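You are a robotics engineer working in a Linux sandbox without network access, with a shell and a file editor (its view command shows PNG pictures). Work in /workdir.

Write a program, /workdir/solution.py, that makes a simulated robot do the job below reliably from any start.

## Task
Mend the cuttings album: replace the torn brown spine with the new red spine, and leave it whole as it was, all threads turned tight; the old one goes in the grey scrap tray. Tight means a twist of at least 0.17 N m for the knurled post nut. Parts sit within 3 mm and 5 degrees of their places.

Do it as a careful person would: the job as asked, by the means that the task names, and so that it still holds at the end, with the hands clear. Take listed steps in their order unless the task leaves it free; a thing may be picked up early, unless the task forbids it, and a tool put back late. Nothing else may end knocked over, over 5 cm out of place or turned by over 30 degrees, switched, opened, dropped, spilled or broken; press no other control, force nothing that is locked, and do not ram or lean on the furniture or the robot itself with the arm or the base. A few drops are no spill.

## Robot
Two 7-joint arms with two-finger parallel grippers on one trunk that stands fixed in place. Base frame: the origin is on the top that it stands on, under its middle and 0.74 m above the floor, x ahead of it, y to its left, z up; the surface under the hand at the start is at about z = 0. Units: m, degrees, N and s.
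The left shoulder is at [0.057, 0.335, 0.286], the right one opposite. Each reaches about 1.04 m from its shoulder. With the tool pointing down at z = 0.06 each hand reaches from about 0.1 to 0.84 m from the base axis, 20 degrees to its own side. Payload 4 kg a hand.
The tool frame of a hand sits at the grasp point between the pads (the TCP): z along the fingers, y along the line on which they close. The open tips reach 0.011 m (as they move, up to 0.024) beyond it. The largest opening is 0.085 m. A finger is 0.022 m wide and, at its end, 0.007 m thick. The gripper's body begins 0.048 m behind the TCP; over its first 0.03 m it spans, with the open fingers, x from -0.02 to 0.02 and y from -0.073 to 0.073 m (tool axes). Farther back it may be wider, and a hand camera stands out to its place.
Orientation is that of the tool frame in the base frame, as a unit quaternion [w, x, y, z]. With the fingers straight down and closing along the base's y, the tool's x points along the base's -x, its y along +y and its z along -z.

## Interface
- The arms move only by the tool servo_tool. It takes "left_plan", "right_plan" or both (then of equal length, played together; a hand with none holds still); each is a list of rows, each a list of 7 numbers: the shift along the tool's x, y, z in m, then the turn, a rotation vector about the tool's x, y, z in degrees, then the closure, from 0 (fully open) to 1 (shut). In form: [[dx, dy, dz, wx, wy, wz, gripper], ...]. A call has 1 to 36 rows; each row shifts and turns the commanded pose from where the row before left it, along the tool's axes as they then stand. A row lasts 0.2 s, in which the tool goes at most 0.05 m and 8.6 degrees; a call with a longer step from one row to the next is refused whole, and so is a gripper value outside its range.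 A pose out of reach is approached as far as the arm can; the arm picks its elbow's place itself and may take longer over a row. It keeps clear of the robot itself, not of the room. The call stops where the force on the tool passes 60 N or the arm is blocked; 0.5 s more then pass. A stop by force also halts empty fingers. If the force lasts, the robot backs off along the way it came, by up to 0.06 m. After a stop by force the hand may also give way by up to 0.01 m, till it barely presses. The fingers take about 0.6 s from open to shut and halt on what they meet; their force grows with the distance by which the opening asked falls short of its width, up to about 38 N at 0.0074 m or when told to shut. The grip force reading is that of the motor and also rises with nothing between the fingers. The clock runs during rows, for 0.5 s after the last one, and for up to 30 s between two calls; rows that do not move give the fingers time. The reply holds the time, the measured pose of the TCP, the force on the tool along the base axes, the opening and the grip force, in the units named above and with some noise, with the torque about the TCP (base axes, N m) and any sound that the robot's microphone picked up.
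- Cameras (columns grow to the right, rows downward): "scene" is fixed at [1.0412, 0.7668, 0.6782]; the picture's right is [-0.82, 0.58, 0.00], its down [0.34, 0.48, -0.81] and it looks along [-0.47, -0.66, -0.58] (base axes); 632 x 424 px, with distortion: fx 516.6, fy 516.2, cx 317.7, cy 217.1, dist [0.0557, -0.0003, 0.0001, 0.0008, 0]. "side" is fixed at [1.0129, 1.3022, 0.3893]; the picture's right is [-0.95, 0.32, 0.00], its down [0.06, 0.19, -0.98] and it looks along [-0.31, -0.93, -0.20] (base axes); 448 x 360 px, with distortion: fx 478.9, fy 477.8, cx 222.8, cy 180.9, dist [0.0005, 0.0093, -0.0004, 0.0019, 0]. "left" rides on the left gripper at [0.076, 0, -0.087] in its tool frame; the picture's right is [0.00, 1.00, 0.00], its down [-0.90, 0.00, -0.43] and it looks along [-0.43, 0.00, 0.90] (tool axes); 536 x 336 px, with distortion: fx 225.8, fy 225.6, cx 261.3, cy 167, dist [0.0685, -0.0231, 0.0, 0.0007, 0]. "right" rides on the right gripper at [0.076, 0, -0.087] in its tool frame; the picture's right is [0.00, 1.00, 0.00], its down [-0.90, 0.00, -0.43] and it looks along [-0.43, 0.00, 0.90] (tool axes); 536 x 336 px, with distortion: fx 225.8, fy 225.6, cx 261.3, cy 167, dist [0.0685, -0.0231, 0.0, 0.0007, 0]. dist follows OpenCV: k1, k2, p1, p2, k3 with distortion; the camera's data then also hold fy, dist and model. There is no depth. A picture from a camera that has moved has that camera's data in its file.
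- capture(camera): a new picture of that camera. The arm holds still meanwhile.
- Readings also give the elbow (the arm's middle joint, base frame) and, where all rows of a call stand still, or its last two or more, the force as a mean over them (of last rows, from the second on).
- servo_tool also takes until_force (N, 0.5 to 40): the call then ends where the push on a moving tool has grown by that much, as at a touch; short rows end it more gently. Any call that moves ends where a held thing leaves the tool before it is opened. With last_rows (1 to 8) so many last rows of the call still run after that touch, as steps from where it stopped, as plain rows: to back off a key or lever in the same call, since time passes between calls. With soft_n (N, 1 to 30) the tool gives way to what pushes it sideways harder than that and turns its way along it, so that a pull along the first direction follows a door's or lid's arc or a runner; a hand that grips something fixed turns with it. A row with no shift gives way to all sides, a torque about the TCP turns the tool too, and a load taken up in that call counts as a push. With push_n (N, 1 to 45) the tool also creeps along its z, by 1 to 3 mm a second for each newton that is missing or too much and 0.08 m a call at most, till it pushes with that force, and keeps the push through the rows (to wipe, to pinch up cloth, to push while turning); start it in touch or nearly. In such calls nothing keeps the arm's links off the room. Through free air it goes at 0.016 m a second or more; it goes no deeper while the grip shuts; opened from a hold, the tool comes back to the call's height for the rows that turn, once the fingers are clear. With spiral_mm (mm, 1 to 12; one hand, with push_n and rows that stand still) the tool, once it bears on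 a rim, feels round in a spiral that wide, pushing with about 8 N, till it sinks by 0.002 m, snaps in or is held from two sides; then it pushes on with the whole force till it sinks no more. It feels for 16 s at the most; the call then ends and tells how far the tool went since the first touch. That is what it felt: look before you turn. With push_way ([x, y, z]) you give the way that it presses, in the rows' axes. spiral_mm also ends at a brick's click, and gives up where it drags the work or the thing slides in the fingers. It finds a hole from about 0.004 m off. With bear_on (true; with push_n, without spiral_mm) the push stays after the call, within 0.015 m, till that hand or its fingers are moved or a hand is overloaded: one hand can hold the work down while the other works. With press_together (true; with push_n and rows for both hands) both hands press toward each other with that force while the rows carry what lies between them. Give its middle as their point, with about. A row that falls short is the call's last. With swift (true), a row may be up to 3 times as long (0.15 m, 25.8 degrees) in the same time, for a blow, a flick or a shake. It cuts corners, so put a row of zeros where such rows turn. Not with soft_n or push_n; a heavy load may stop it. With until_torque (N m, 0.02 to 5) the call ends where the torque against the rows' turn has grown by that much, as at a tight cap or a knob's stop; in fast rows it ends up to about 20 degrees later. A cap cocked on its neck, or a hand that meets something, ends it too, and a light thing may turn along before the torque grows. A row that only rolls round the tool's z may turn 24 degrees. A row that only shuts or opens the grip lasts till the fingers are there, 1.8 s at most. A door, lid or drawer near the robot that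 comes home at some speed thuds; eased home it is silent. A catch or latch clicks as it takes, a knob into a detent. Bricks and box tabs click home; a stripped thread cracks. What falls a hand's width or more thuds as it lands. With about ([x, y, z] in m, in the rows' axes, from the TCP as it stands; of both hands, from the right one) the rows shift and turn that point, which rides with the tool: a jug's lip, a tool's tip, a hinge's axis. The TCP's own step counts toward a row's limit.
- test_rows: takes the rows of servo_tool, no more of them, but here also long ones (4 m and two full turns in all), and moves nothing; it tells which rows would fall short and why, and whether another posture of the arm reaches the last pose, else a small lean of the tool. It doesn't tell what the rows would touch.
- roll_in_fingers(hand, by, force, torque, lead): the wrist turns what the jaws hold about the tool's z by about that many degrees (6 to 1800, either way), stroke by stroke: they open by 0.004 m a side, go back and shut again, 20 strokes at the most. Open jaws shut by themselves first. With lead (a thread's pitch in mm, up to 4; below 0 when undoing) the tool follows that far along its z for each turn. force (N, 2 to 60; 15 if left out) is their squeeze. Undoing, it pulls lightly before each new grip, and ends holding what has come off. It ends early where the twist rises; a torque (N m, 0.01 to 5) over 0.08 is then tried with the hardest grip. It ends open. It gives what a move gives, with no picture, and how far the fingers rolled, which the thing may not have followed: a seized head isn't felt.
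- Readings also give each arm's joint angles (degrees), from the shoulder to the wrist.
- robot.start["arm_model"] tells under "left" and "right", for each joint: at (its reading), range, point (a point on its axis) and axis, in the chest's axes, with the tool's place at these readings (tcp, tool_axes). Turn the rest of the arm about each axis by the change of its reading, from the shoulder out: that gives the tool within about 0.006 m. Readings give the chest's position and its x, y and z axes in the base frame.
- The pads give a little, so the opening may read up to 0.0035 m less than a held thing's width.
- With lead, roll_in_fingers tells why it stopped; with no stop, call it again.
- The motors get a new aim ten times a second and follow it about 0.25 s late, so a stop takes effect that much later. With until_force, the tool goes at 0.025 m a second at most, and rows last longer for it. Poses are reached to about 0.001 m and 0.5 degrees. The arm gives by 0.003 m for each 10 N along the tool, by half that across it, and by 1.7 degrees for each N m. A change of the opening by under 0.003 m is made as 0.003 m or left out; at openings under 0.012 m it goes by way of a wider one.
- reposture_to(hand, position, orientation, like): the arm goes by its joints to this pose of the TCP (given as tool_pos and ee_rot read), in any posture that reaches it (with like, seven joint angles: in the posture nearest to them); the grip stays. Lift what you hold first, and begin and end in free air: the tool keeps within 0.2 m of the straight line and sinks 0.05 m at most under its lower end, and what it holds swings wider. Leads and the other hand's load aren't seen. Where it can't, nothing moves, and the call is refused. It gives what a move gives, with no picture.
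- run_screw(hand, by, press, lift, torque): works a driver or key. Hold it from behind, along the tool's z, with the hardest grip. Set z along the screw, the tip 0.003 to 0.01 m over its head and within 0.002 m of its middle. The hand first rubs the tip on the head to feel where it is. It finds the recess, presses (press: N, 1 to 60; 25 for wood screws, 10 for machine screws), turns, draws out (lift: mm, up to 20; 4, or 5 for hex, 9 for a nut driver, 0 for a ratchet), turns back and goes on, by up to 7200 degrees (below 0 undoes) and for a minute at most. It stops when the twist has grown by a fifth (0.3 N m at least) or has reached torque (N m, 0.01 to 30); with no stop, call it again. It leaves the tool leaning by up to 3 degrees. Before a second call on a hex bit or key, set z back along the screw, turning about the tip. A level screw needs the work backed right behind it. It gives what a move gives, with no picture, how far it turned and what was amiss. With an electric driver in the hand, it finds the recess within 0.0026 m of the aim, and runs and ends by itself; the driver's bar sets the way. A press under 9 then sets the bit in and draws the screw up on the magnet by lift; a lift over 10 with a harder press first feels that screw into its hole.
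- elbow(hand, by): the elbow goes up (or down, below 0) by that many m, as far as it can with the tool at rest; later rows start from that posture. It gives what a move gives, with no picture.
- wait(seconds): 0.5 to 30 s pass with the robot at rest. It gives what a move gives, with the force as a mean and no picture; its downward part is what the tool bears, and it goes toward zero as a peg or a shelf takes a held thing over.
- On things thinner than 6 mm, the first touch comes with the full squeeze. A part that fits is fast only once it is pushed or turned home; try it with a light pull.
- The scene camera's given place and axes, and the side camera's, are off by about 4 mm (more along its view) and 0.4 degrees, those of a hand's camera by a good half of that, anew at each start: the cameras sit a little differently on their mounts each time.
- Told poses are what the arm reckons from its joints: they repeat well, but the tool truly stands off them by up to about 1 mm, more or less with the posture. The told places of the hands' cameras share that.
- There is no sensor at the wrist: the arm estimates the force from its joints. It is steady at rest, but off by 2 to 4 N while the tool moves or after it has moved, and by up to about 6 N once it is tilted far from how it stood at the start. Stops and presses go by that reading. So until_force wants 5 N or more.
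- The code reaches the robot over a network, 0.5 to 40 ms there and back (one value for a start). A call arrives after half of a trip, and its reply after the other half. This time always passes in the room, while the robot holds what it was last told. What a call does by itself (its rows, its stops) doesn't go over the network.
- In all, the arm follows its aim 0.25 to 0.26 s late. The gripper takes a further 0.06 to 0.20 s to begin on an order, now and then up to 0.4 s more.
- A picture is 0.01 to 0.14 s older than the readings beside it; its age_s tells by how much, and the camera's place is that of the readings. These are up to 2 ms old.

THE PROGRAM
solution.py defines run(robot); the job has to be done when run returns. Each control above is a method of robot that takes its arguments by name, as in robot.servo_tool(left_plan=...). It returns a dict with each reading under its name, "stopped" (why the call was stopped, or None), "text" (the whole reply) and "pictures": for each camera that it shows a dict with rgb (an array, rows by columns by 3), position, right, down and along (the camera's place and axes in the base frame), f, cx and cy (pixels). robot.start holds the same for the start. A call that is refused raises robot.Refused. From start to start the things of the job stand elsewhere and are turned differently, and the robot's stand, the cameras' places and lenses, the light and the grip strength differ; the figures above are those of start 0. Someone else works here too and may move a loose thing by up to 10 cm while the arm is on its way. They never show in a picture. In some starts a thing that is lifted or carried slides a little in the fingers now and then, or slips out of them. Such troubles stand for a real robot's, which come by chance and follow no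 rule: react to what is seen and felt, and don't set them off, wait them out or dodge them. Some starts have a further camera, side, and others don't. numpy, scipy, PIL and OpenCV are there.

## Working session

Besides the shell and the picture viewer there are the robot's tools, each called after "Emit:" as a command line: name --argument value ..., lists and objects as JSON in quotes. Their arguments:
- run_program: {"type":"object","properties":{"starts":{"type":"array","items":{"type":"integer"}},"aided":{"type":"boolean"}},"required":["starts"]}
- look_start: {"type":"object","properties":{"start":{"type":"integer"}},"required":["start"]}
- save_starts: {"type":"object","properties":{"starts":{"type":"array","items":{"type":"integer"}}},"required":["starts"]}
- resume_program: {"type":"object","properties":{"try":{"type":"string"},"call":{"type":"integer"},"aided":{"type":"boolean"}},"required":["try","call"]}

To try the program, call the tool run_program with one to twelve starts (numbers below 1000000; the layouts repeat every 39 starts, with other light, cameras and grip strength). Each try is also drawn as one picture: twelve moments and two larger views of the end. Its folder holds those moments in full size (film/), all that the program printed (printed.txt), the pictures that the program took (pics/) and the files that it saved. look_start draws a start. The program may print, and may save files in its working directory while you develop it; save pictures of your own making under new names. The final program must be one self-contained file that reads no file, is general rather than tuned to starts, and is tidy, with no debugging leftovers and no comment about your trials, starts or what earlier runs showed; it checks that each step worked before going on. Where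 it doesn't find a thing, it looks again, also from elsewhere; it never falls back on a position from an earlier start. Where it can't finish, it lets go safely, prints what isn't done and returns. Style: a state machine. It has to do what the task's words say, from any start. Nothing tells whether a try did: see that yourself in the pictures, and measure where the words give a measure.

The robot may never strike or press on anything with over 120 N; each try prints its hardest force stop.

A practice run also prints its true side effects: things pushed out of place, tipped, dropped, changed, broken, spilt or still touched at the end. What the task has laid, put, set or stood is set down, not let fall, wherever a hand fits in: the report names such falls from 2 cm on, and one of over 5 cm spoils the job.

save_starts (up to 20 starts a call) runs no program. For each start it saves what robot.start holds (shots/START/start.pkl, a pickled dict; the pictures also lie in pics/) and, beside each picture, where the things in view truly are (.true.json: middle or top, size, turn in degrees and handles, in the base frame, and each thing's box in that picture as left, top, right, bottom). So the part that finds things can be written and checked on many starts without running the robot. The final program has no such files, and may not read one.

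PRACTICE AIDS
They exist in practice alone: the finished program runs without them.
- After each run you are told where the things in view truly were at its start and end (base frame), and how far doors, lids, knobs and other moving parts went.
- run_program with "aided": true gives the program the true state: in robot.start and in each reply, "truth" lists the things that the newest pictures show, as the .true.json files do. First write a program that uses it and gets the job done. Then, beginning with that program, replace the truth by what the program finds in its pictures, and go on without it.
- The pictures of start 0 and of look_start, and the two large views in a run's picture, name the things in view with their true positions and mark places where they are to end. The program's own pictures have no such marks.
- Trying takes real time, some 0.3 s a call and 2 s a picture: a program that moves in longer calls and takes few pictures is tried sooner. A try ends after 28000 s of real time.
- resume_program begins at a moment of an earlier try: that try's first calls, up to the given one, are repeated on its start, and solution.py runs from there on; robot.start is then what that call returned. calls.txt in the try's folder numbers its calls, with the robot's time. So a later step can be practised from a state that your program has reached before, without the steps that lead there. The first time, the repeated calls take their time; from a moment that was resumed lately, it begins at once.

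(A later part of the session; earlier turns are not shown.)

```bash
cd /workdir && cat src/g_hands.py src/h_job.py
```

```text
# ---------------------------------------------------------------- handling

CARRY = 0.072  # height of a carried part's lowest edge, a little over the posts
HOVER = 0.095  # tool height at which the finger tips clear the whole album
BACK_OFF = shift(z=-0.07)  # from a grasp to where the fingers are clear of a standing spine
NUT_START = 0.069  # height of a nut's top as it meets its thread
LEAD = 0.001  # of the posts' thread
FULL_TURN, LEAST_TURN = 1800, 1400  # degrees from a nut's start to its seat; tight much sooner, it has gone on askew


def carried(part, pose):
    """The part's pose when it is carried level over this place."""
    top = pose @ part.hold.top
    return shift(*top[:2, 3], CARRY + part.hold.height) @ spin(Z, heading(top)) @ inverse(part.hold.top)


class Hands:
    """Picks parts up and lays them down."""

    def __init__(self, eyes):
        self.eyes, self.album, self.source = eyes, eyes.album, None
        self.blocked, self.turned = collections.defaultdict(list), dict.fromkeys(eyes.nuts, FULL_TURN)

    @property
    def arm(self):
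        return self.eyes.arm

    def choices(self, part):
        """The turns, leans and offsets with which a part may be taken."""
        if part.shape is NUT:
            return itertools.product(range(0, 360, 15), [0], [0] if part.where == "seat" else [0, 0.004, -0.004])
        leans = (0, 6, -6, 12, -12, 18, -18) if part.shape.height > 0.02 else (0, 6, -6)
        if part is self.eyes.new and part.overturned:
            leans = [45]
        return itertools.product((0, 180), leans, (0, 0.02, -0.02, 0.04, -0.04, 0.06, -0.06))

    def crowding(self, part, grasp):
        """How likely the fingers are to meet something on their way down to a grasp."""
        half, tool = part.hold.width / 2 + 0.004, part.pose @ grasp
        tips = apply(tool, list(itertools.product((-0.012, 0, 0.012), (half, half + 0.008, -half, -half - 0.008),
                                                  [tip_reach(2 * half)])))
        count = sum(behind(tips, tool[:3, 3] + Z, other.shape, other.pose).sum() for other in self.eyes.others(part))
        tried = sum(max(0, 1 - gap(old, grasp)[0] / 0.04 - abs(wrap(2 * (heading(old) - heading(grasp)))) / 120)
                    for old in self.blocked[part])
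        return 6 * np.sqrt(count) + 9 * tried

    def plan(self, part, goals, turning):
        """The arm and grasp that best suit taking a part to one of the goals, the first for choice.

        turning is 1 or -1 where the wrist needs room to do a nut up or to undo it.
        """
        if part.overturned and part is not self.eyes.old:
            goals = [part.pose]
        options = []
        for flip, lean, along in self.choices(part):
            grasp = part.grasp(flip, lean, along)
            awkward = self.crowding(part, grasp) + abs(lean) / 5 + 16 * abs(along) / part.shape.length
            for arm in self.eyes.cell.arms:
                ways = [sum(arm.strain(pose @ grasp) for pose in (goal, carried(part, goal))) + 6 * rank
                        for rank, goal in enumerate(goals)]
                cost = (min(ways) + sum(arm.strain(pose @ grasp) for pose in (part.pose, carried(part, part.pose)))
                        + abs(turning) * abs(arm.twist(part.pose @ grasp) + 30 * turning) / 60)
                options.append((cost + awkward + 0.6 * (arm is not self.arm), arm, (flip, lean, along)))
        return min(options, key=lambda option: option[0])[1:]

    def approach(self, part, goals, turning=0):
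        """Bring open fingers down round a part, after a look at it; returns the grasp."""
        eyes, sure = self.eyes, False
        for _ in range(5):
            (arm, choice), expected = self.plan(part, goals(), turning), part.pose
            eyes.use(arm)
            tool = expected @ part.grasp(*choice)
            hover = arm.nearer(at_height(tool, max(tool[2, 3] + 0.05, HOVER)))
            arm.travel(hover)
            views = [arm.look()]
            if part.carrier is self.album and not eyes.track(self.album, views):
                eyes.find(self.album)
            elif part.where != "seat" and not eyes.track(part, views) and not sure:
                eyes.find(part)
                sure = gap(expected, part.pose)[0] < 0.004  # it lies still, and merely shows badly from the grasp
            elif gap(expected, part.pose)[0] < 0.012:
                grasp, expected = part.grasp(*choice), part.pose
                if not self.descend(part, grasp):
                    self.blocked[part].append(grasp)
                elif part.where != "seat" or (eyes.track(self.album, [arm.look()])
                                              and gap(expected, part.pose)[0] < 0.003):
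                    self.blocked[part].clear()
                    return grasp
                arm.move(hover, 0.01)
        if part.where == "loose" and len(self.blocked[part]) > 2:
            self.drag(part, part.grasp(choice[0], 0, 0))
        raise Trouble(f"the fingers do not get down round the {part.name}")

    def drag(self, part, grasp):
        """Pull a part away from what it lies against, with the shut fingers pressed on its top."""
        arm, top = self.arm, part.pose @ part.hold.top
        self.blocked[part].clear()
        moves = [shift(*side * 0.02 * grasp[:3, 1]) for side in (1, -1)]
        moved = part.pose @ min(moves, key=lambda move: self.crowding(part, move @ grasp))
        way = (moved - part.pose)[:3, 3] * (1, 1, 0)
        tool = frame(top[:3, 3] + 0.15 * way + tip_reach(0) * Z, plumb(part.pose @ grasp)[:3, :3])
        arm.grip(0)
        arm.travel(at_height(tool, HOVER))
        arm.settle(at_height(tool, HOVER))
        if arm.feel(shift(z=-0.005) @ tool) < 0.01:
            arm.move(shift(*way) @ arm.pose, 0.003, push_n=8)
            part.put(moved, part.carrier)
        arm.move(at_height(arm.pose, HOVER), 0.01)
        arm.grip(0.04)

    def descend(self, part, grasp):
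        """Lower the open fingers to a grasp, narrowing them if they meet something; returns whether they got there."""
        arm, tool = self.arm, part.pose @ grasp
        span, across = part.hold.span(part.roll), tool[:3, 1]
        slack = part.hold.depth * 0.6 if part.overturned else 0.0015 + 0.006 * abs(across[2])
        way = unit(Z - across * across[2]) * (part.hold.depth + 0.01 + 0.03 * abs(across[2]))  # in the pads' plane
        arm.grip(span + 0.0115)
        if arm.move(shift(*way) @ tool, 0.005, until_force=12) or arm.pressing:
            return False
        arm.settle(shift(*way) @ tool)
        if arm.feel(tool) < slack:
            return True
        arm.grip(span + 0.005)
        return arm.feel(tool, 10) < slack

    def seize(self, part, grasp):
        """Close the fingers on a part that they stand round."""
        arm, self.source, span = self.arm, part.pose, part.hold.span(part.roll)
        squared, along = arm.pose @ inverse(grasp), unit(np.cross(arm.pose[:3, 1], Z))
        lag = (self.source - squared)[:3, 3]  # the pads centre and square the part, but move it neither along nor up
        part.put(shift(*along * (along @ lag) + Z * lag[2]) @ squared, arm, "hand")
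        arm.load, part.seized = part, part.local
        arm.grip(part.hold.width - 0.008)
        if arm.opening > span + 0.004:
            self.release(self.source, None, "lost")
            raise Trouble(f"the fingers do not close on the {part.name}")

    def lift(self, part, grasp):
        """Take a part, raise it to carrying height and see how it sits in the fingers."""
        arm, start, where = self.arm, self.arm.pose, part.where
        self.seize(part, grasp)
        self.hoist()
        arm.move(arm.nearer(self.tool_for(carried(part, part.pose))), 0.01)
        view = arm.look()
        caught = where == "seat" and not self.eyes.track(self.album, [view]) and arm.reading("contact_force")[2] < -4.5
        if caught or not (self.eyes.track_held(part, view) or where == "seat"):
            arm.move(shift(z=0.01) @ start, 0.01, until_force=10)
            arm.feel(start, 10)
            self.release(self.source, None, "lost")
            raise Trouble(f"the {part.name} does not come up as it should")

    def hoist(self):
        """Draw the held part straight up until it clears the posts. An arm that was pressing falls short at first."""
        arm, part = self.arm, self.arm.load
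        goal = shift(z=CARRY + part.hold.depth - (part.pose @ part.hold.top)[2, 3]) @ arm.pose
        for _ in range(3):
            if arm.pose[2, 3] > goal[2, 3] - 0.003 or arm.move(goal, 0.002, until_force=15):
                break
        if arm.pose[2, 3] < goal[2, 3] - 0.01 or part.shape is NUT and arm.reading("contact_force")[2] < -7:
            raise Trouble(f"the {part.name} does not come free")

    def pick(self, part, goals, turning=0):
        self.lift(part, self.approach(part, goals, turning))

    def tool_for(self, pose):
        """Where the tool has to be for the held part to be at this pose."""
        return pose @ inverse(self.arm.load.local)

    def carry(self, pose):
        """Bring the held part to a pose, at carrying height unless it is nearly there."""
        part, goal = self.arm.load, self.arm.nearer(self.tool_for(pose))
        far = np.linalg.norm(goal[:2, 3] - self.arm.pose[:2, 3]) > 0.012
        self.arm.travel(goal, far * self.tool_for(carried(part, pose))[2, 3])

    def align(self, place, tolerance):
        """Hold the part at a place over the album, measuring both in the same picture."""
        arm, part = self.arm, self.arm.load
        ends = np.outer([1, -1], X * min(POST_X, part.shape.length / 2))
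        for _ in range(5):
            self.carry(self.album.pose @ place)
            arm.settle(self.tool_for(self.album.pose @ place))
            if arm.pressing:
                raise Trouble(f"the {part.name} has caught on something")
            view = arm.look()
            self.eyes.track_held(part, view)
            seen = self.eyes.follow(self.album, view)
            miss = np.abs(apply(part.pose, ends) - apply(self.album.pose @ place, ends))[:, :2].max()
            if seen and miss < tolerance:
                return
        if not seen or miss > 0.004:
            raise Trouble(f"the {part.name} cannot be lined up with the album")

    def lower(self, place, slack):
        """Lower the held part until it bears; returns whether that is within slack of the place."""
        goal = self.tool_for(shift(z=-0.004) @ place)
        return self.arm.feel(goal) < 0.004 + slack or self.arm.feel(goal, 11) < 0.004 + slack

    def release(self, pose, carrier, where, away=None):
        """Open the fingers on a part that lies at this pose and draw the hand away, upwards as a rule."""
        arm, part = self.arm, self.arm.load
        arm.load = None
        arm.grip(arm.opening + 0.012)
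        part.put(pose, carrier, where)
        away = max(0.05, 0.11 - arm.pose[2, 3]) * Z if away is None else away
        arm.move(arm.nearer(shift(*away) @ arm.pose), 0.015)

    def park(self):
        """Lay the held part in its waiting place on the album, or back where it lay if it is an overturned spine."""
        part, place = self.arm.load, self.arm.load.park
        if part.overturned and part.rests is SPINE_RESTS:
            self.carry(shift(z=0.008) @ self.source)
            self.lower(self.source, 0.005)
            return self.release(part.pose, None, "lost")
        if part.overturned:  # held on edge, it is leant over until it will sink flat
            place = shift(0, 0, 0.4 * part.shape.width) @ place @ spin(X, np.copysign(58, part.pose[2, 1]))
        self.align(carried(part, place), 0.003)
        self.carry(shift(z=0.008) @ self.album.pose @ place)
        if not self.lower(self.album.pose @ place, 0.005):
            raise Trouble(f"something is in the way of the {part.name}")
        self.release(self.album.pose @ part.park, self.album, "park")

    def second_grip(self, spine, pose):
        """The strain, arm and grasp with which a spine that stands at this pose is best taken by its flange."""
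        grasp = shift(z=-0.002) @ spine.shape.holds[0].grasp(90 - 90 * np.sign(pose[2, 0]), 45)
        ways = [(arm.strain(pose @ grasp) + arm.strain(pose @ grasp @ BACK_OFF) + (arm is not self.arm)
                 + min(arm.strain(self.album.pose @ place @ grasp) for place in (spine.park, spine.seat)), arm, grasp)
                for arm in self.eyes.cell.arms]
        return min(ways, key=lambda way: way[0])

    def stand_up(self):
        """Stand the held, overturned spine on its end between the posts."""
        album, spine, arm = self.album, self.arm.load, self.arm
        end = np.sign(inverse(spine.local)[:3, :3] @ -Z)[0]  # the end that the hand leans towards goes up
        stands = [album.pose @ shift(0, 0.012, COVER_TOP + spine.shape.length / 2) @ spin(Z, yaw) @ spin(Y, -90 * end)
                  @ shift(*-spine.shape.centre) for yaw in range(0, 360, 10)]
        stand = min(stands, key=lambda pose: self.second_grip(spine, pose)[0]
                    + arm.strain(self.tool_for(pose)) + arm.strain(self.tool_for(pose) @ BACK_OFF))
        self.carry(shift(z=CARRY - COVER_TOP) @ stand)
        self.eyes.track_held(spine, arm.look())
        arm.settle(self.tool_for(shift(z=0.008) @ stand))
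        if not self.lower(stand, 0.005):
            raise Trouble(f"the {spine.name} cannot be stood on the album")
        self.release(stand, album, "loose", arm.pose[:3, :3] @ BACK_OFF[:3, 3])

    def take_standing(self, spine):
        """Take a spine that stands on its end, from the side that belongs on top."""
        self.arm.travel(self.arm.nearer(at_height(self.arm.pose, HIGH)))
        _, arm, grasp = self.second_grip(spine, spine.pose)
        self.eyes.use(arm)
        arm.grip(0.07)
        arm.travel(arm.nearer(spine.pose @ grasp @ BACK_OFF), HIGH)
        self.eyes.track(spine, [arm.look()])
        arm.move(spine.pose @ grasp, 0.01)
        arm.settle(spine.pose @ grasp)
        spine.hold = spine.shape.holds[0]
        self.seize(spine, grasp)
        arm.move(shift(z=CARRY - COVER_TOP) @ arm.pose, 0.01)

    def thread(self, seat):
        """Lower the held part over the posts, down to its seat."""
        part = self.arm.load
        above = at_height(seat, POST_TOP + part.shape.thickness + 0.006)
        if part.shape.height > 0.02:
            self.align(carried(part, seat), 0.003)
        for x, y in ((0, 0), *CROSS):
            self.align(above, 0.0006)
            aside = shift(0.0012 * x, 0.0012 * y)
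            self.arm.settle(self.tool_for(self.album.pose @ aside @ above))
            if self.lower(self.album.pose @ aside @ seat, 0.0045):
                return
            self.hoist()
        raise Trouble(f"the {part.name} does not go over the posts")

    def take_off(self, part):
        """Move a part from the posts to its waiting place."""
        if part.where == "park":
            return
        grasp = self.approach(part, lambda: [self.album.pose @ part.park], -(part.shape is NUT))
        if part.shape is NUT and part.where == "seat":
            self.unscrew(part)
        self.lift(part, grasp)
        self.park()
        self.eyes.confirm(part)

    def put_on(self, part):
        """Move a flat part onto the posts."""
        if part.where == "seat":
            return
        self.pick(part, lambda: [self.album.pose @ part.seat])
        if part.overturned:
            raise Trouble(f"the {part.name} has to be laid flat first")
        self.thread(part.seat)
        self.release(self.album.pose @ part.seat, self.album, "seat")
        self.eyes.confirm(part)

    def turn_nut(self, nut, degrees, **options):
        """One run of strokes; returns why it stopped, or else leaves the tool's axis on the post for the next."""
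        arm = self.arm
        rolled, stopped = arm.roll(degrees, lead=np.copysign(1000 * LEAD, degrees), **options)
        self.turned[nut] += rolled
        if "nothing" in stopped:
            nut.where = "lost"
            raise Trouble("there is no nut between the fingers")
        if not stopped:
            top = NUT_START - LEAD * np.clip(self.turned[nut], 0, LEAST_TURN) / 360
            tool = at_height(nut.pose, top) @ nut.grasp(0, 0, 0)
            arm.settle(plumb(frame((*tool[:2, 3], min(tool[2, 3], arm.pose[2, 3])), arm.pose[:3, :3])))
        return stopped

    def unscrew(self, nut):
        """Undo a nut until it hangs in the fingers."""
        if not any("come off" in self.turn_nut(nut, -1800, force=25) for _ in range(6)):
            raise Trouble("a nut does not come off its post")
        nut.put(at_height(nut.pose, NUT_START), self.album)
        self.turned[nut] = 0

    def set_on_post(self, nut):
        """Stand the held nut on its post. Where it touches tells whether it sat in the fingers as it seemed to."""
        arm, above = self.arm, at_height(nut.seat, NUT_START + 0.007)
        for _ in range(3):
            self.align(above, 0.0006)
            arm.settle(self.tool_for(self.album.pose @ above))
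            arm.feel(self.tool_for(shift(z=-0.011) @ self.album.pose @ above))
            if abs(nut.pose[2, 3] - NUT_START) < 0.003:
                return
            nut.seized = nut.local = inverse(arm.pose) @ at_height(arm.pose @ nut.seized, NUT_START)
            self.hoist()
        raise Trouble("a nut does not come to rest on its post")

    def screw_on(self, nut):
        """Start a nut on its post and turn it tight."""
        if nut.where == "seat":
            self.approach(nut, lambda: [nut.pose], 1)
        else:
            self.pick(nut, lambda: [self.album.pose @ nut.seat], 1)
            if abs(nut.local[0, 3]) > 0.003:  # too far off the tool's axis to be turned
                self.park()
                self.pick(nut, lambda: [self.album.pose @ nut.seat], 1)
            self.set_on_post(nut)
            self.arm.load, self.turned[nut] = None, 0
            nut.put(self.album.pose @ nut.seat, self.album, "seat")
        stops = (self.turn_nut(nut, degrees, force=15, torque=0.35) for degrees in (300, 1800, 1800, 1800, 1800))
        if not any("rose to the torque" in stopped or "too hard" in stopped for stopped in stops):
            nut.where = "lost"
            raise Trouble("a nut does not catch its thread")
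        self.arm.grip(0.04)
        self.arm.move(self.arm.nearer(shift(z=0.04) @ self.arm.pose), 0.015)
        if self.turned[nut] < LEAST_TURN:
            self.take_off(nut)
            raise Trouble("a nut went on askew")
        nut.where = "tight"
        self.eyes.confirm(nut)

    def let_go(self):
        """After trouble: lay down what is held, open the fingers and lift the hand."""
        arm, part = self.arm, self.arm.load
        if arm.holding:
            try:
                self.hoist()
                return self.park()
            except Trouble:
                if arm.holding:
                    arm.feel(shift(z=-part.pose[2, 3]) @ arm.pose)
        if part:
            self.release(part.pose, None, "lost")
        else:
            arm.grip(max(arm.asked, min(arm.opening + 0.01, 0.04)))
            arm.move(arm.nearer(at_height(arm.pose, max(arm.pose[2, 3], 0.12))), 0.01)


# ---------------------------------------------------------------- the job

class State(enum.Enum):
    SURVEY = "finding the album, the new spine and the tray"
    UNDO_NUTS = "taking the post nuts off"
    LIFT_BAR = "taking the clamp bar off"
    LIFT_STRIP = "taking the packing strip off"
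    SCRAP_OLD = "putting the brown spine in the tray"
    FIT_SPINE = "fitting the red spine"
    FIT_STRIP = "putting the packing strip back"
    FIT_BAR = "putting the clamp bar back"
    DO_UP_NUTS = "turning the post nuts tight"
    INSPECT = "checking the finished album"
    RECOVER = "clearing the hand after trouble"
    GIVE_UP = "leaving the rest undone"
    DONE = "done"


class Job:
    """The state machine: each state does one step, checks it and names the next."""

    ATTEMPTS = 8

    def __init__(self, robot):
        self.cell = Cell(robot)
        self.eyes = Eyes(self.cell)
        self.hands = Hands(self.eyes)
        self.failed, self.failures = State.SURVEY, collections.Counter()

    def run(self):
        state = State.SURVEY
        while state is not State.DONE:
            try:
                state = getattr(self, state.name.lower())()
            except Trouble as trouble:
                print(f"Trouble while {state.value}: {trouble}.")
                if state is State.GIVE_UP:
                    return
                if state is not State.RECOVER:
                    self.failed = State.DO_UP_NUTS if state is State.INSPECT else state
                self.failures[self.failed] += 1
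                state = State.RECOVER if self.failures[self.failed] <= self.ATTEMPTS else State.GIVE_UP

    def survey(self):
        eyes = self.eyes
        for arm in self.cell.arms:
            arm.untangle()
            if self.failures:
                arm.park()
        views = eyes.overview()
        eyes.sight(eyes.album, views, (0.4, 0), 0.65)
        for arm in self.cell.arms[::-1]:
            eyes.calibrate(arm)
        views += eyes.look_over(eyes.album.footprint, (HIGH, HIGH))
        eyes.sight(eyes.new, views, eyes.album.pose[:2, 3], 0.55)
        eyes.work_area = (eyes.album.pose[:2, 3] + eyes.new.pose[:2, 3]) / 2
        eyes.sight(eyes.tray, views, eyes.work_area, WORK_RADIUS)
        return State.UNDO_NUTS

    def undo_nuts(self):
        for nut in self.eyes.nuts:
            self.hands.take_off(nut)
        return State.LIFT_BAR

    def lift_bar(self):
        self.hands.take_off(self.eyes.bar)
        return State.LIFT_STRIP

    def lift_strip(self):
        self.hands.take_off(self.eyes.strip)
        return State.SCRAP_OLD

    def scrap_old(self):
        eyes, hands, old, tray = self.eyes, self.hands, self.eyes.old, self.eyes.tray

        def places():
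            level = inverse(old.hold.top)
            inside = shift(0, 0.002 - apply(level, old.shape.centre)[1], 0.004 + old.hold.height) @ level
            both = [tray.pose @ spin(Z, yaw) @ inside for yaw in (0, 180)]
            return sorted(both, key=lambda place: abs(wrap(heading(place) - heading(old.pose))))

        if old.where == "tray":
            return State.FIT_SPINE
        eyes.find(tray)
        hands.pick(old, places)
        arm = hands.arm
        place = min(places(), key=lambda place: arm.strain(hands.tool_for(place)) + gap(place, old.pose)[1] / 60)
        place = inverse(tray.pose) @ place
        short = 0.1 * np.sign(apply(inverse(tray.pose), old.pose[:3, 3])[0])
        for _ in range(3):
            beside = [carried(old, tray.pose @ shift(short, y) @ place) for y in (0.04, -0.04)]
            hands.carry(min(beside, key=lambda pose: arm.strain(hands.tool_for(pose))))
            view, expected = arm.look(), tray.pose
            eyes.track_held(old, view)
            if eyes.follow(tray, view) and gap(expected, tray.pose)[0] < 0.012:
                break
        else:
            raise Trouble("the tray does not stay where it was seen")
        hands.carry(carried(old, tray.pose @ place))
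        hands.carry(shift(z=0.03) @ tray.pose @ place)
        if not hands.lower(tray.pose @ place, 0.008):
            raise Trouble("the brown spine does not go into the tray")
        settling = np.eye(4) if old.overturned else shift(0, -0.008, -0.034) @ ON_ITS_EDGES
        hands.release(tray.pose @ place @ settling, None, "tray")
        eyes.confirm(old)
        return State.FIT_SPINE

    def fit_spine(self):
        hands, new, album = self.hands, self.eyes.new, self.eyes.album
        if new.where == "seat":
            return State.FIT_STRIP
        if new.where == "unknown":
            self.eyes.find(new)
        parked, steep = new.where == "park", abs(new.pose[2, 1]) > 0.35
        places = [new.seat] if parked else [new.park, new.seat] if steep else [new.seat, new.park]
        if new.standing:
            hands.take_standing(new)
        else:
            hands.pick(new, lambda: [album.pose @ place for place in places])
        if new.overturned:
            hands.stand_up()
            return State.FIT_SPINE
        to_seat, to_park = (hands.arm.strain(hands.tool_for(carried(new, album.pose @ place)))
                            for place in (new.seat, new.park))
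        askew = abs(new.local[2, 1]) > 0.1 or abs(new.local[2, 0]) > 0.5
        if not parked and to_park < to_seat + 10 and (askew or to_seat > to_park + 10):
            hands.park()
            return State.FIT_SPINE
        hands.thread(new.seat @ spin(X, -1.5))
        hands.release(album.pose @ new.seat, album, "seat")
        self.eyes.confirm(new)
        return State.FIT_STRIP

    def fit_strip(self):
        self.hands.put_on(self.eyes.strip)
        return State.FIT_BAR

    def fit_bar(self):
        self.hands.put_on(self.eyes.bar)
        return State.DO_UP_NUTS

    def do_up_nuts(self):
        for nut in self.eyes.nuts:
            if nut.where != "tight":
                self.hands.screw_on(nut)
        return State.INSPECT

    def inspect(self):
        eyes = self.eyes
        eyes.find(eyes.album)
        for nut in eyes.nuts:
            eyes.confirm(nut)
        for arm in self.cell.arms:
            arm.park()
        print("The album is mended.")
        return State.DONE

    def recover(self):
        eyes = self.eyes
        if eyes.arm:
            self.hands.let_go()
            eyes.arm.untangle()
        if self.failed is not State.SURVEY and not eyes.new.standing:
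            eyes.find(eyes.album)
            for part in eyes.parts:
                if part.where == "lost":
                    eyes.find(part)
        return self.failed

    def give_up(self):
        steps = list(State)
        undone = steps[steps.index(self.failed):steps.index(State.RECOVER)]
        print("Not done: " + "; ".join(step.value for step in undone) + ".")
        if self.eyes.arm:
            self.hands.let_go()
        for arm in self.cell.arms:
            arm.park()
        return State.DONE


def run(robot):
    Job(robot).run()
```

```bash
cd /workdir && cat src/a_geom.py src/b_arm.py
```

```text
"""Mend the cuttings album: swap the torn brown spine for the new red one."""
import collections
import contextlib
import enum
import itertools
import typing

import cv2
import numpy as np
from scipy.spatial.transform import Rotation

X, Y, Z = np.eye(3)


# ---------------------------------------------------------------- geometry

def turn(vector):
    """Rotation matrix of a rotation vector in degrees."""
    return cv2.Rodrigues(np.radians(np.asarray(vector, float)))[0]


def turn_of(matrix):
    """Rotation vector, in degrees, of a rotation matrix."""
    return Rotation.from_matrix(matrix).as_rotvec(degrees=True)


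def frame(position=(0, 0, 0), rotation=np.eye(3)):
    pose = np.eye(4)
    pose[:3, :3], pose[:3, 3] = rotation, position
    return pose


def shift(x=0.0, y=0.0, z=0.0):
    return frame((x, y, z))


def spin(axis, degrees):
    return frame(rotation=turn(axis * degrees))


def inverse(pose):
    return frame(-pose[:3, :3].T @ pose[:3, 3], pose[:3, :3].T)


def apply(pose, points):
    return np.asarray(points, float) @ pose[:3, :3].T + pose[:3, 3]


def heading(pose):
    return np.degrees(np.arctan2(pose[1, 0], pose[0, 0]))


def tilt(pose):
    return np.degrees(np.arccos(np.clip(pose[2, 2], -1, 1)))


def wrap(degrees):
    return (degrees + 180.0) % 360.0 - 180.0


def half_turn(pose, other):
    """The half turn, or none, that heads a pose most like another."""
    return 180 * round(wrap(heading(other) - heading(pose)) / 180)


def gap(a, b):
    """Distance in m and angle in degrees between two poses."""
    return np.linalg.norm(a[:3, 3] - b[:3, 3]), np.linalg.norm(turn_of(a[:3, :3].T @ b[:3, :3]))


def at_height(pose, z):
    return shift(z=z - pose[2, 3]) @ pose


def swivelled(pose, degrees):
    """The pose turned on the spot about the vertical."""
    return frame(pose[:3, 3], turn(degrees * Z) @ pose[:3, :3])


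def unit(vector):
    return vector / np.linalg.norm(vector, axis=-1, keepdims=True)


class Trouble(Exception):
    """A step did not go as planned."""


# ---------------------------------------------------------------- arms

FULL_OPENING = 0.085
FINGERS_DOWN = frame(rotation=np.diag([-1.0, 1.0, -1.0]))
WRIST = np.array([0, 0, -0.3095])
HAND = np.array([(0, 0, 0), (0.076, 0, -0.087), WRIST])  # the TCP, the camera and the wrist
STRAIGHT, LONGEST, SHORTEST = 0.76, 0.724, 0.27  # from shoulder to wrist: stretched out, and the workable range
HIGH = 0.33  # tool height that clears everything on the table
TIPPING = 0.23  # tool height at which a held spine can be swung end over end
IDLE = {"left": (0.36, 0.50, HIGH), "right": (0.30, -0.28, HIGH)}  # a wall stands close on the right


def tip_reach(opening):
    """How far the finger tips stand beyond the TCP at this opening."""
    return float(np.interp(opening, [0, .015, .025, .033, .044, .055, .07, .085],
                           [.0243, .0245, .0241, .0234, .0222, .0203, .0165, .0111]))


def plumb(tool):
    """The tool's pose with the fingers straight down."""
    return shift(*tool[:3, 3]) @ spin(Z, heading(tool) + 180) @ FINGERS_DOWN


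def path_between(a, b, step, yaw=None):
    """Poses on the straight way from a to b, turning by yaw about the vertical, or the short way round."""
    yaw = wrap(heading(b) - heading(a)) if yaw is None else yaw
    bend = turn_of(a[:3, :3].T @ turn(-yaw * Z) @ b[:3, :3])
    way = b[:3, 3] - a[:3, 3]
    count = int(max(np.linalg.norm(way) / step, (abs(yaw) + np.linalg.norm(bend)) / 7.5)) + 1
    return [frame(a[:3, 3] + way * t, turn(yaw * t * Z) @ a[:3, :3] @ turn(bend * t))
            for t in np.arange(1, count + 1) / count]


class Arm:
    """One arm with its camera, moved by absolute poses of its tool."""

    def __init__(self, cell, side):
        self.cell, self.side = cell, side
        start = cell.readings
        chest = frame(start["chest position"], np.array(start["chest axes"]).T)
        model = start["arm_model"][side]
        joints = apply(chest, model["point"])
        self.base_sense = np.sign(model["axis"][0][2])
        self.wrist_sense = np.sign(np.dot(model["axis"][6], model["tool_axes"][2]))
        self.shoulder = np.r_[joints[0, :2], joints[1, 2]]
        self.other_base = self.shoulder[:2] * [1, -1]
        self.other_hand = next(place for name, place in IDLE.items() if name != side)
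        view = View(start["pictures"][side])
        self.lever, self.wood = (view.told[:3, 3] - self.pose[:3, 3]) @ view.told[:3, :3], view.wood
        self.mount, self.asked, self.load, self.dead_ends = np.eye(4), FULL_OPENING, None, []

    def reading(self, name):
        return self.cell.readings[f"{self.side}_{name}"]

    @property
    def pose(self):
        w, x, y, z = self.reading("ee_rot")
        return frame(self.reading("tool_pos"), Rotation.from_quat([x, y, z, w]).as_matrix())

    @property
    def opening(self):
        return self.reading("grip_width")

    @property
    def holding(self):
        return self.load is not None and self.opening > max(self.load.hold.width - 0.006, self.load.hold.width / 2)

    @property
    def pressing(self):
        """Whether the tool bears on something; the force reads less truly the more the tool leans."""
        return self.reading("contact_force")[2] > 4.5 + tilt(self.pose @ FINGERS_DOWN) / 15

    def look(self):
        view = View(self.cell.picture(self.side), self.mount, self.wood)
        view.told[:3, 3] = self.pose[:3, 3] + view.told[:3, :3] @ self.lever
        return view.hide(self.pose, finger_hulls(self.opening))

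    def azimuth(self, pose):
        x, y, _ = apply(pose, WRIST) - self.shoulder
        return np.degrees(np.arctan2(y, x))

    def twist(self, pose):
        """The angle of the last joint with the tool at this pose and the elbow up."""
        return wrap(self.azimuth(pose) - heading(pose))

    def upright(self, position, twist):
        pose = shift(*position) @ FINGERS_DOWN
        return pose @ spin(Z, twist - self.twist(pose))

    def nearer(self, pose):
        """The pose, drawn in towards the shoulder as far as is needed to reach it."""
        way = apply(pose, WRIST) - self.shoulder
        return shift(*way[:2] * min(0.0, np.sqrt(LONGEST ** 2 - way[2] ** 2) / np.hypot(*way[:2]) - 1)) @ pose

    def strain(self, pose):
        """How awkward a pose is: nothing where it is easy, tens where it is out of reach."""
        hand, twist = apply(pose, HAND), abs(self.twist(pose))
        way = hand[2] - self.shoulder
        stretch, inward = np.linalg.norm(way), -pose[:2, 2] @ unit(way[:2])
        dip = np.arccos(min(1.0, stretch / STRAIGHT)) - np.arcsin(way[2] / stretch)  # of the forearm
        bend = np.degrees(np.arccos(np.r_[unit(way[:2]) * np.cos(dip), -np.sin(dip)] @ pose[:3, 2]))  # of the wrist
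        excess = [40 * (stretch - 0.70), 2000 * (stretch - LONGEST), 40 * (0.32 - stretch), 2000 * (SHORTEST - stretch),
                  (twist - 120) / 20, twist - 155, bend + 25 * inward - 104, (20 - bend) / 3,
                  *200 * (0.19 - np.linalg.norm(np.minimum(hand, (np.inf, np.inf, HIGH)) - self.other_hand, axis=1)),
                  *60 * (0.17 - np.linalg.norm(hand[:, :2] - self.other_base, axis=1)),
                  *60 * (0.12 - np.linalg.norm(hand[:, :2], axis=1)),
                  *(8 - 70 * np.abs(hand - dead_end).max() for dead_end in self.dead_ends)]
        return np.maximum(excess, 0).sum()

    def play(self, poses, **options):
        """Run through poses. Only a guarded move may end early; returns whether it did."""
        for first in range(0, len(poses), 33):
            leg, rows = [self.pose, *path_between(self.pose, poses[first], 0.045), *poses[first + 1:first + 33]], []
            for a, b in zip(leg, leg[1:]):
                change = inverse(a) @ b
                rows.append([*change[:3, 3], *turn_of(change[:3, :3]), 1 - self.asked / FULL_OPENING])
            plan = {f"{self.side}_plan": np.round(rows, 6).tolist()}
            stopped = self.cell.call("servo_tool", **plan, **options)["stopped"]
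            if self.load and not self.holding:
                raise Trouble(f"the {self.load.name} slipped out of the fingers")
            if stopped and options:
                return True
            if stopped or np.any(np.greater(gap(self.pose, leg[-1]), (0.02, 10))):
                self.dead_ends.append(apply(leg[-1], HAND))
                raise Trouble(f"the {self.side} arm did not get through: {stopped or 'it fell short'}")
        return False

    def move(self, goal, step=0.04, **options):
        return self.play(path_between(self.pose, goal, step), **options)

    def settle(self, goal):
        """Move to a pose and correct until the readings agree with it."""
        for _ in range(4):
            distance, angle = gap(self.pose, goal)
            if distance < 0.0003 and angle < 0.12:
                return
            self.move(goal, 0.02)
            if np.linalg.norm(self.reading("contact_force")) > 14:
                raise Trouble(f"the {self.side} hand has caught on something")
        if gap(self.pose, goal)[0] > 0.003:
            raise Trouble(f"the {self.side} arm does not reach")

    def feel(self, goal, force=6.0):
        """Move gently until something resists; returns how far above the goal the tool stands."""
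        self.move(goal, 0.002, until_force=force)
        return self.pose[2, 3] - goal[2, 3]

    @property
    def wound(self):
        """The present twist, counted on beyond half a turn."""
        joint = self.wrist_sense * self.reading("joint angles")[6]
        return joint + wrap(self.twist(self.pose) - joint)

    def raise_elbow(self):
        """Turning the tool swings the elbow out to the side; bring it back over the arm's line."""
        line = unit(apply(self.pose, WRIST) - self.shoulder)
        side, elbow = unit(np.cross(Z, line)), self.reading("elbow") - self.shoulder
        if abs(elbow @ side) > max(0.04, 0.3 * elbow @ np.cross(line, side)) and abs(self.wound) < 165:
            self.cell.call("elbow", hand=self.side, by=0.3)

    def swing(self, goal):
        """Move through free air, turning the way round that the wrist allows."""
        distance, angle = gap(self.pose, goal)
        if distance > 0.001 or angle > 0.5:
            yaw = wrap(self.azimuth(goal) - self.azimuth(self.pose)) + self.wound - self.twist(goal)
            poses = [self.nearer(pose) for pose in path_between(self.pose, goal, 0.035, yaw)]
            for leg in np.array_split(poses, int(abs(yaw) / 42) + 1):
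                self.play(leg)
                self.raise_elbow()

    def travel(self, goal, level=0.0):
        """Up, across and down; a steeply leaning tool goes across upright and higher."""
        steep = max(tilt(pose @ FINGERS_DOWN) for pose in (self.pose, goal)) > 38 and gap(self.pose, goal)[1] > 20
        level = max(level, self.pose[2, 3], goal[2, 3], steep * TIPPING)
        first, last = (self.nearer(at_height(pose, level)) for pose in (self.pose, goal))
        if level > self.pose[2, 3] + 0.002:
            self.move(first)
        if steep:
            self.swing(self.nearer(plumb(first)))
            self.cross(self.nearer(plumb(last)))
        self.cross(last)
        self.swing(goal)

    def cross(self, last):
        """Go across at one height, round the other arm's base and with most of the turn left to the end."""
        first = self.pose
        if abs(self.wound) > 150:
            first = swivelled(first, self.wound - np.clip(self.wound, -140, 140))
            self.swing(first)
        start, way = first[:2, 3], last[:2, 3] - first[:2, 3]
        if np.linalg.norm(way) > 0.15:
            via = start + np.clip((self.other_base - start) @ way / (way @ way), 0.3, 0.7) * way - self.other_base
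            detour = max(1.0, 0.19 / np.linalg.norm(via))
            turning = abs(wrap(heading(last) - heading(first)))
            if detour > 1 or turning > 30 or max(self.strain(first), self.strain(last)) > 1:
                via = shift(*self.other_base + via * detour - start) @ first
                self.swing(swivelled(via, self.azimuth(via) - self.azimuth(first)))
        self.swing(last)

    def grip(self, opening):
        if abs(opening - self.asked) > 0.001:
            self.asked = np.clip(opening, 0, FULL_OPENING)
            self.play([self.pose])

    def roll(self, degrees, **options):
        """Turn what is between the fingers; returns how far they rolled and why they stopped."""
        reply = self.cell.call("roll_in_fingers", hand=self.side, by=degrees, **options)
        self.asked = self.opening
        return reply["fingers rolled"], reply["stopped"] or ""

    def untangle(self):
        """An arm with its shoulder or its wrist bent backwards soon runs out of turn; put it the usual way round."""
        shoulder, *_, forearm, wrist, _ = self.reading("joint angles")
        if abs(wrap(self.base_sense * shoulder - self.azimuth(self.pose))) < 65 and wrist > 0 and abs(forearm) < 100:
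            return
        with contextlib.suppress(Trouble):
            self.move(at_height(self.pose, HIGH))
        goal = self.upright(self.pose[:3, 3], np.clip(self.wound, -120, 120))
        joints = [self.base_sense * self.azimuth(goal), 20, 0, 90, 0, 70, self.wrist_sense * self.twist(goal)]
        self.cell.call("reposture_to", hand=self.side, position=goal[:3, 3].tolist(), like=np.round(joints).tolist(),
                       orientation=np.roll(Rotation.from_matrix(goal[:3, :3]).as_quat(), 1).tolist())

    def park(self):
        self.travel(self.upright(IDLE[self.side], np.clip(self.wound, -120, 120)))


class Cell:
    """The robot with its latest readings."""

    def __init__(self, robot):
        self.robot, self.readings = robot, dict(robot.start)
        self.arms = [Arm(self, side) for side in ("left", "right")]

    def call(self, name, **arguments):
        try:
            reply = getattr(self.robot, name)(**arguments)
        except self.robot.Refused as refusal:
            raise Trouble(f"{name} was refused: {refusal}") from refusal
        self.readings.update({key: reply[key] for key in reply if key.startswith(("left_", "right_", "clock"))})
        return reply

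    def picture(self, camera):
        return self.call("capture", camera=camera)["pictures"][camera]
```

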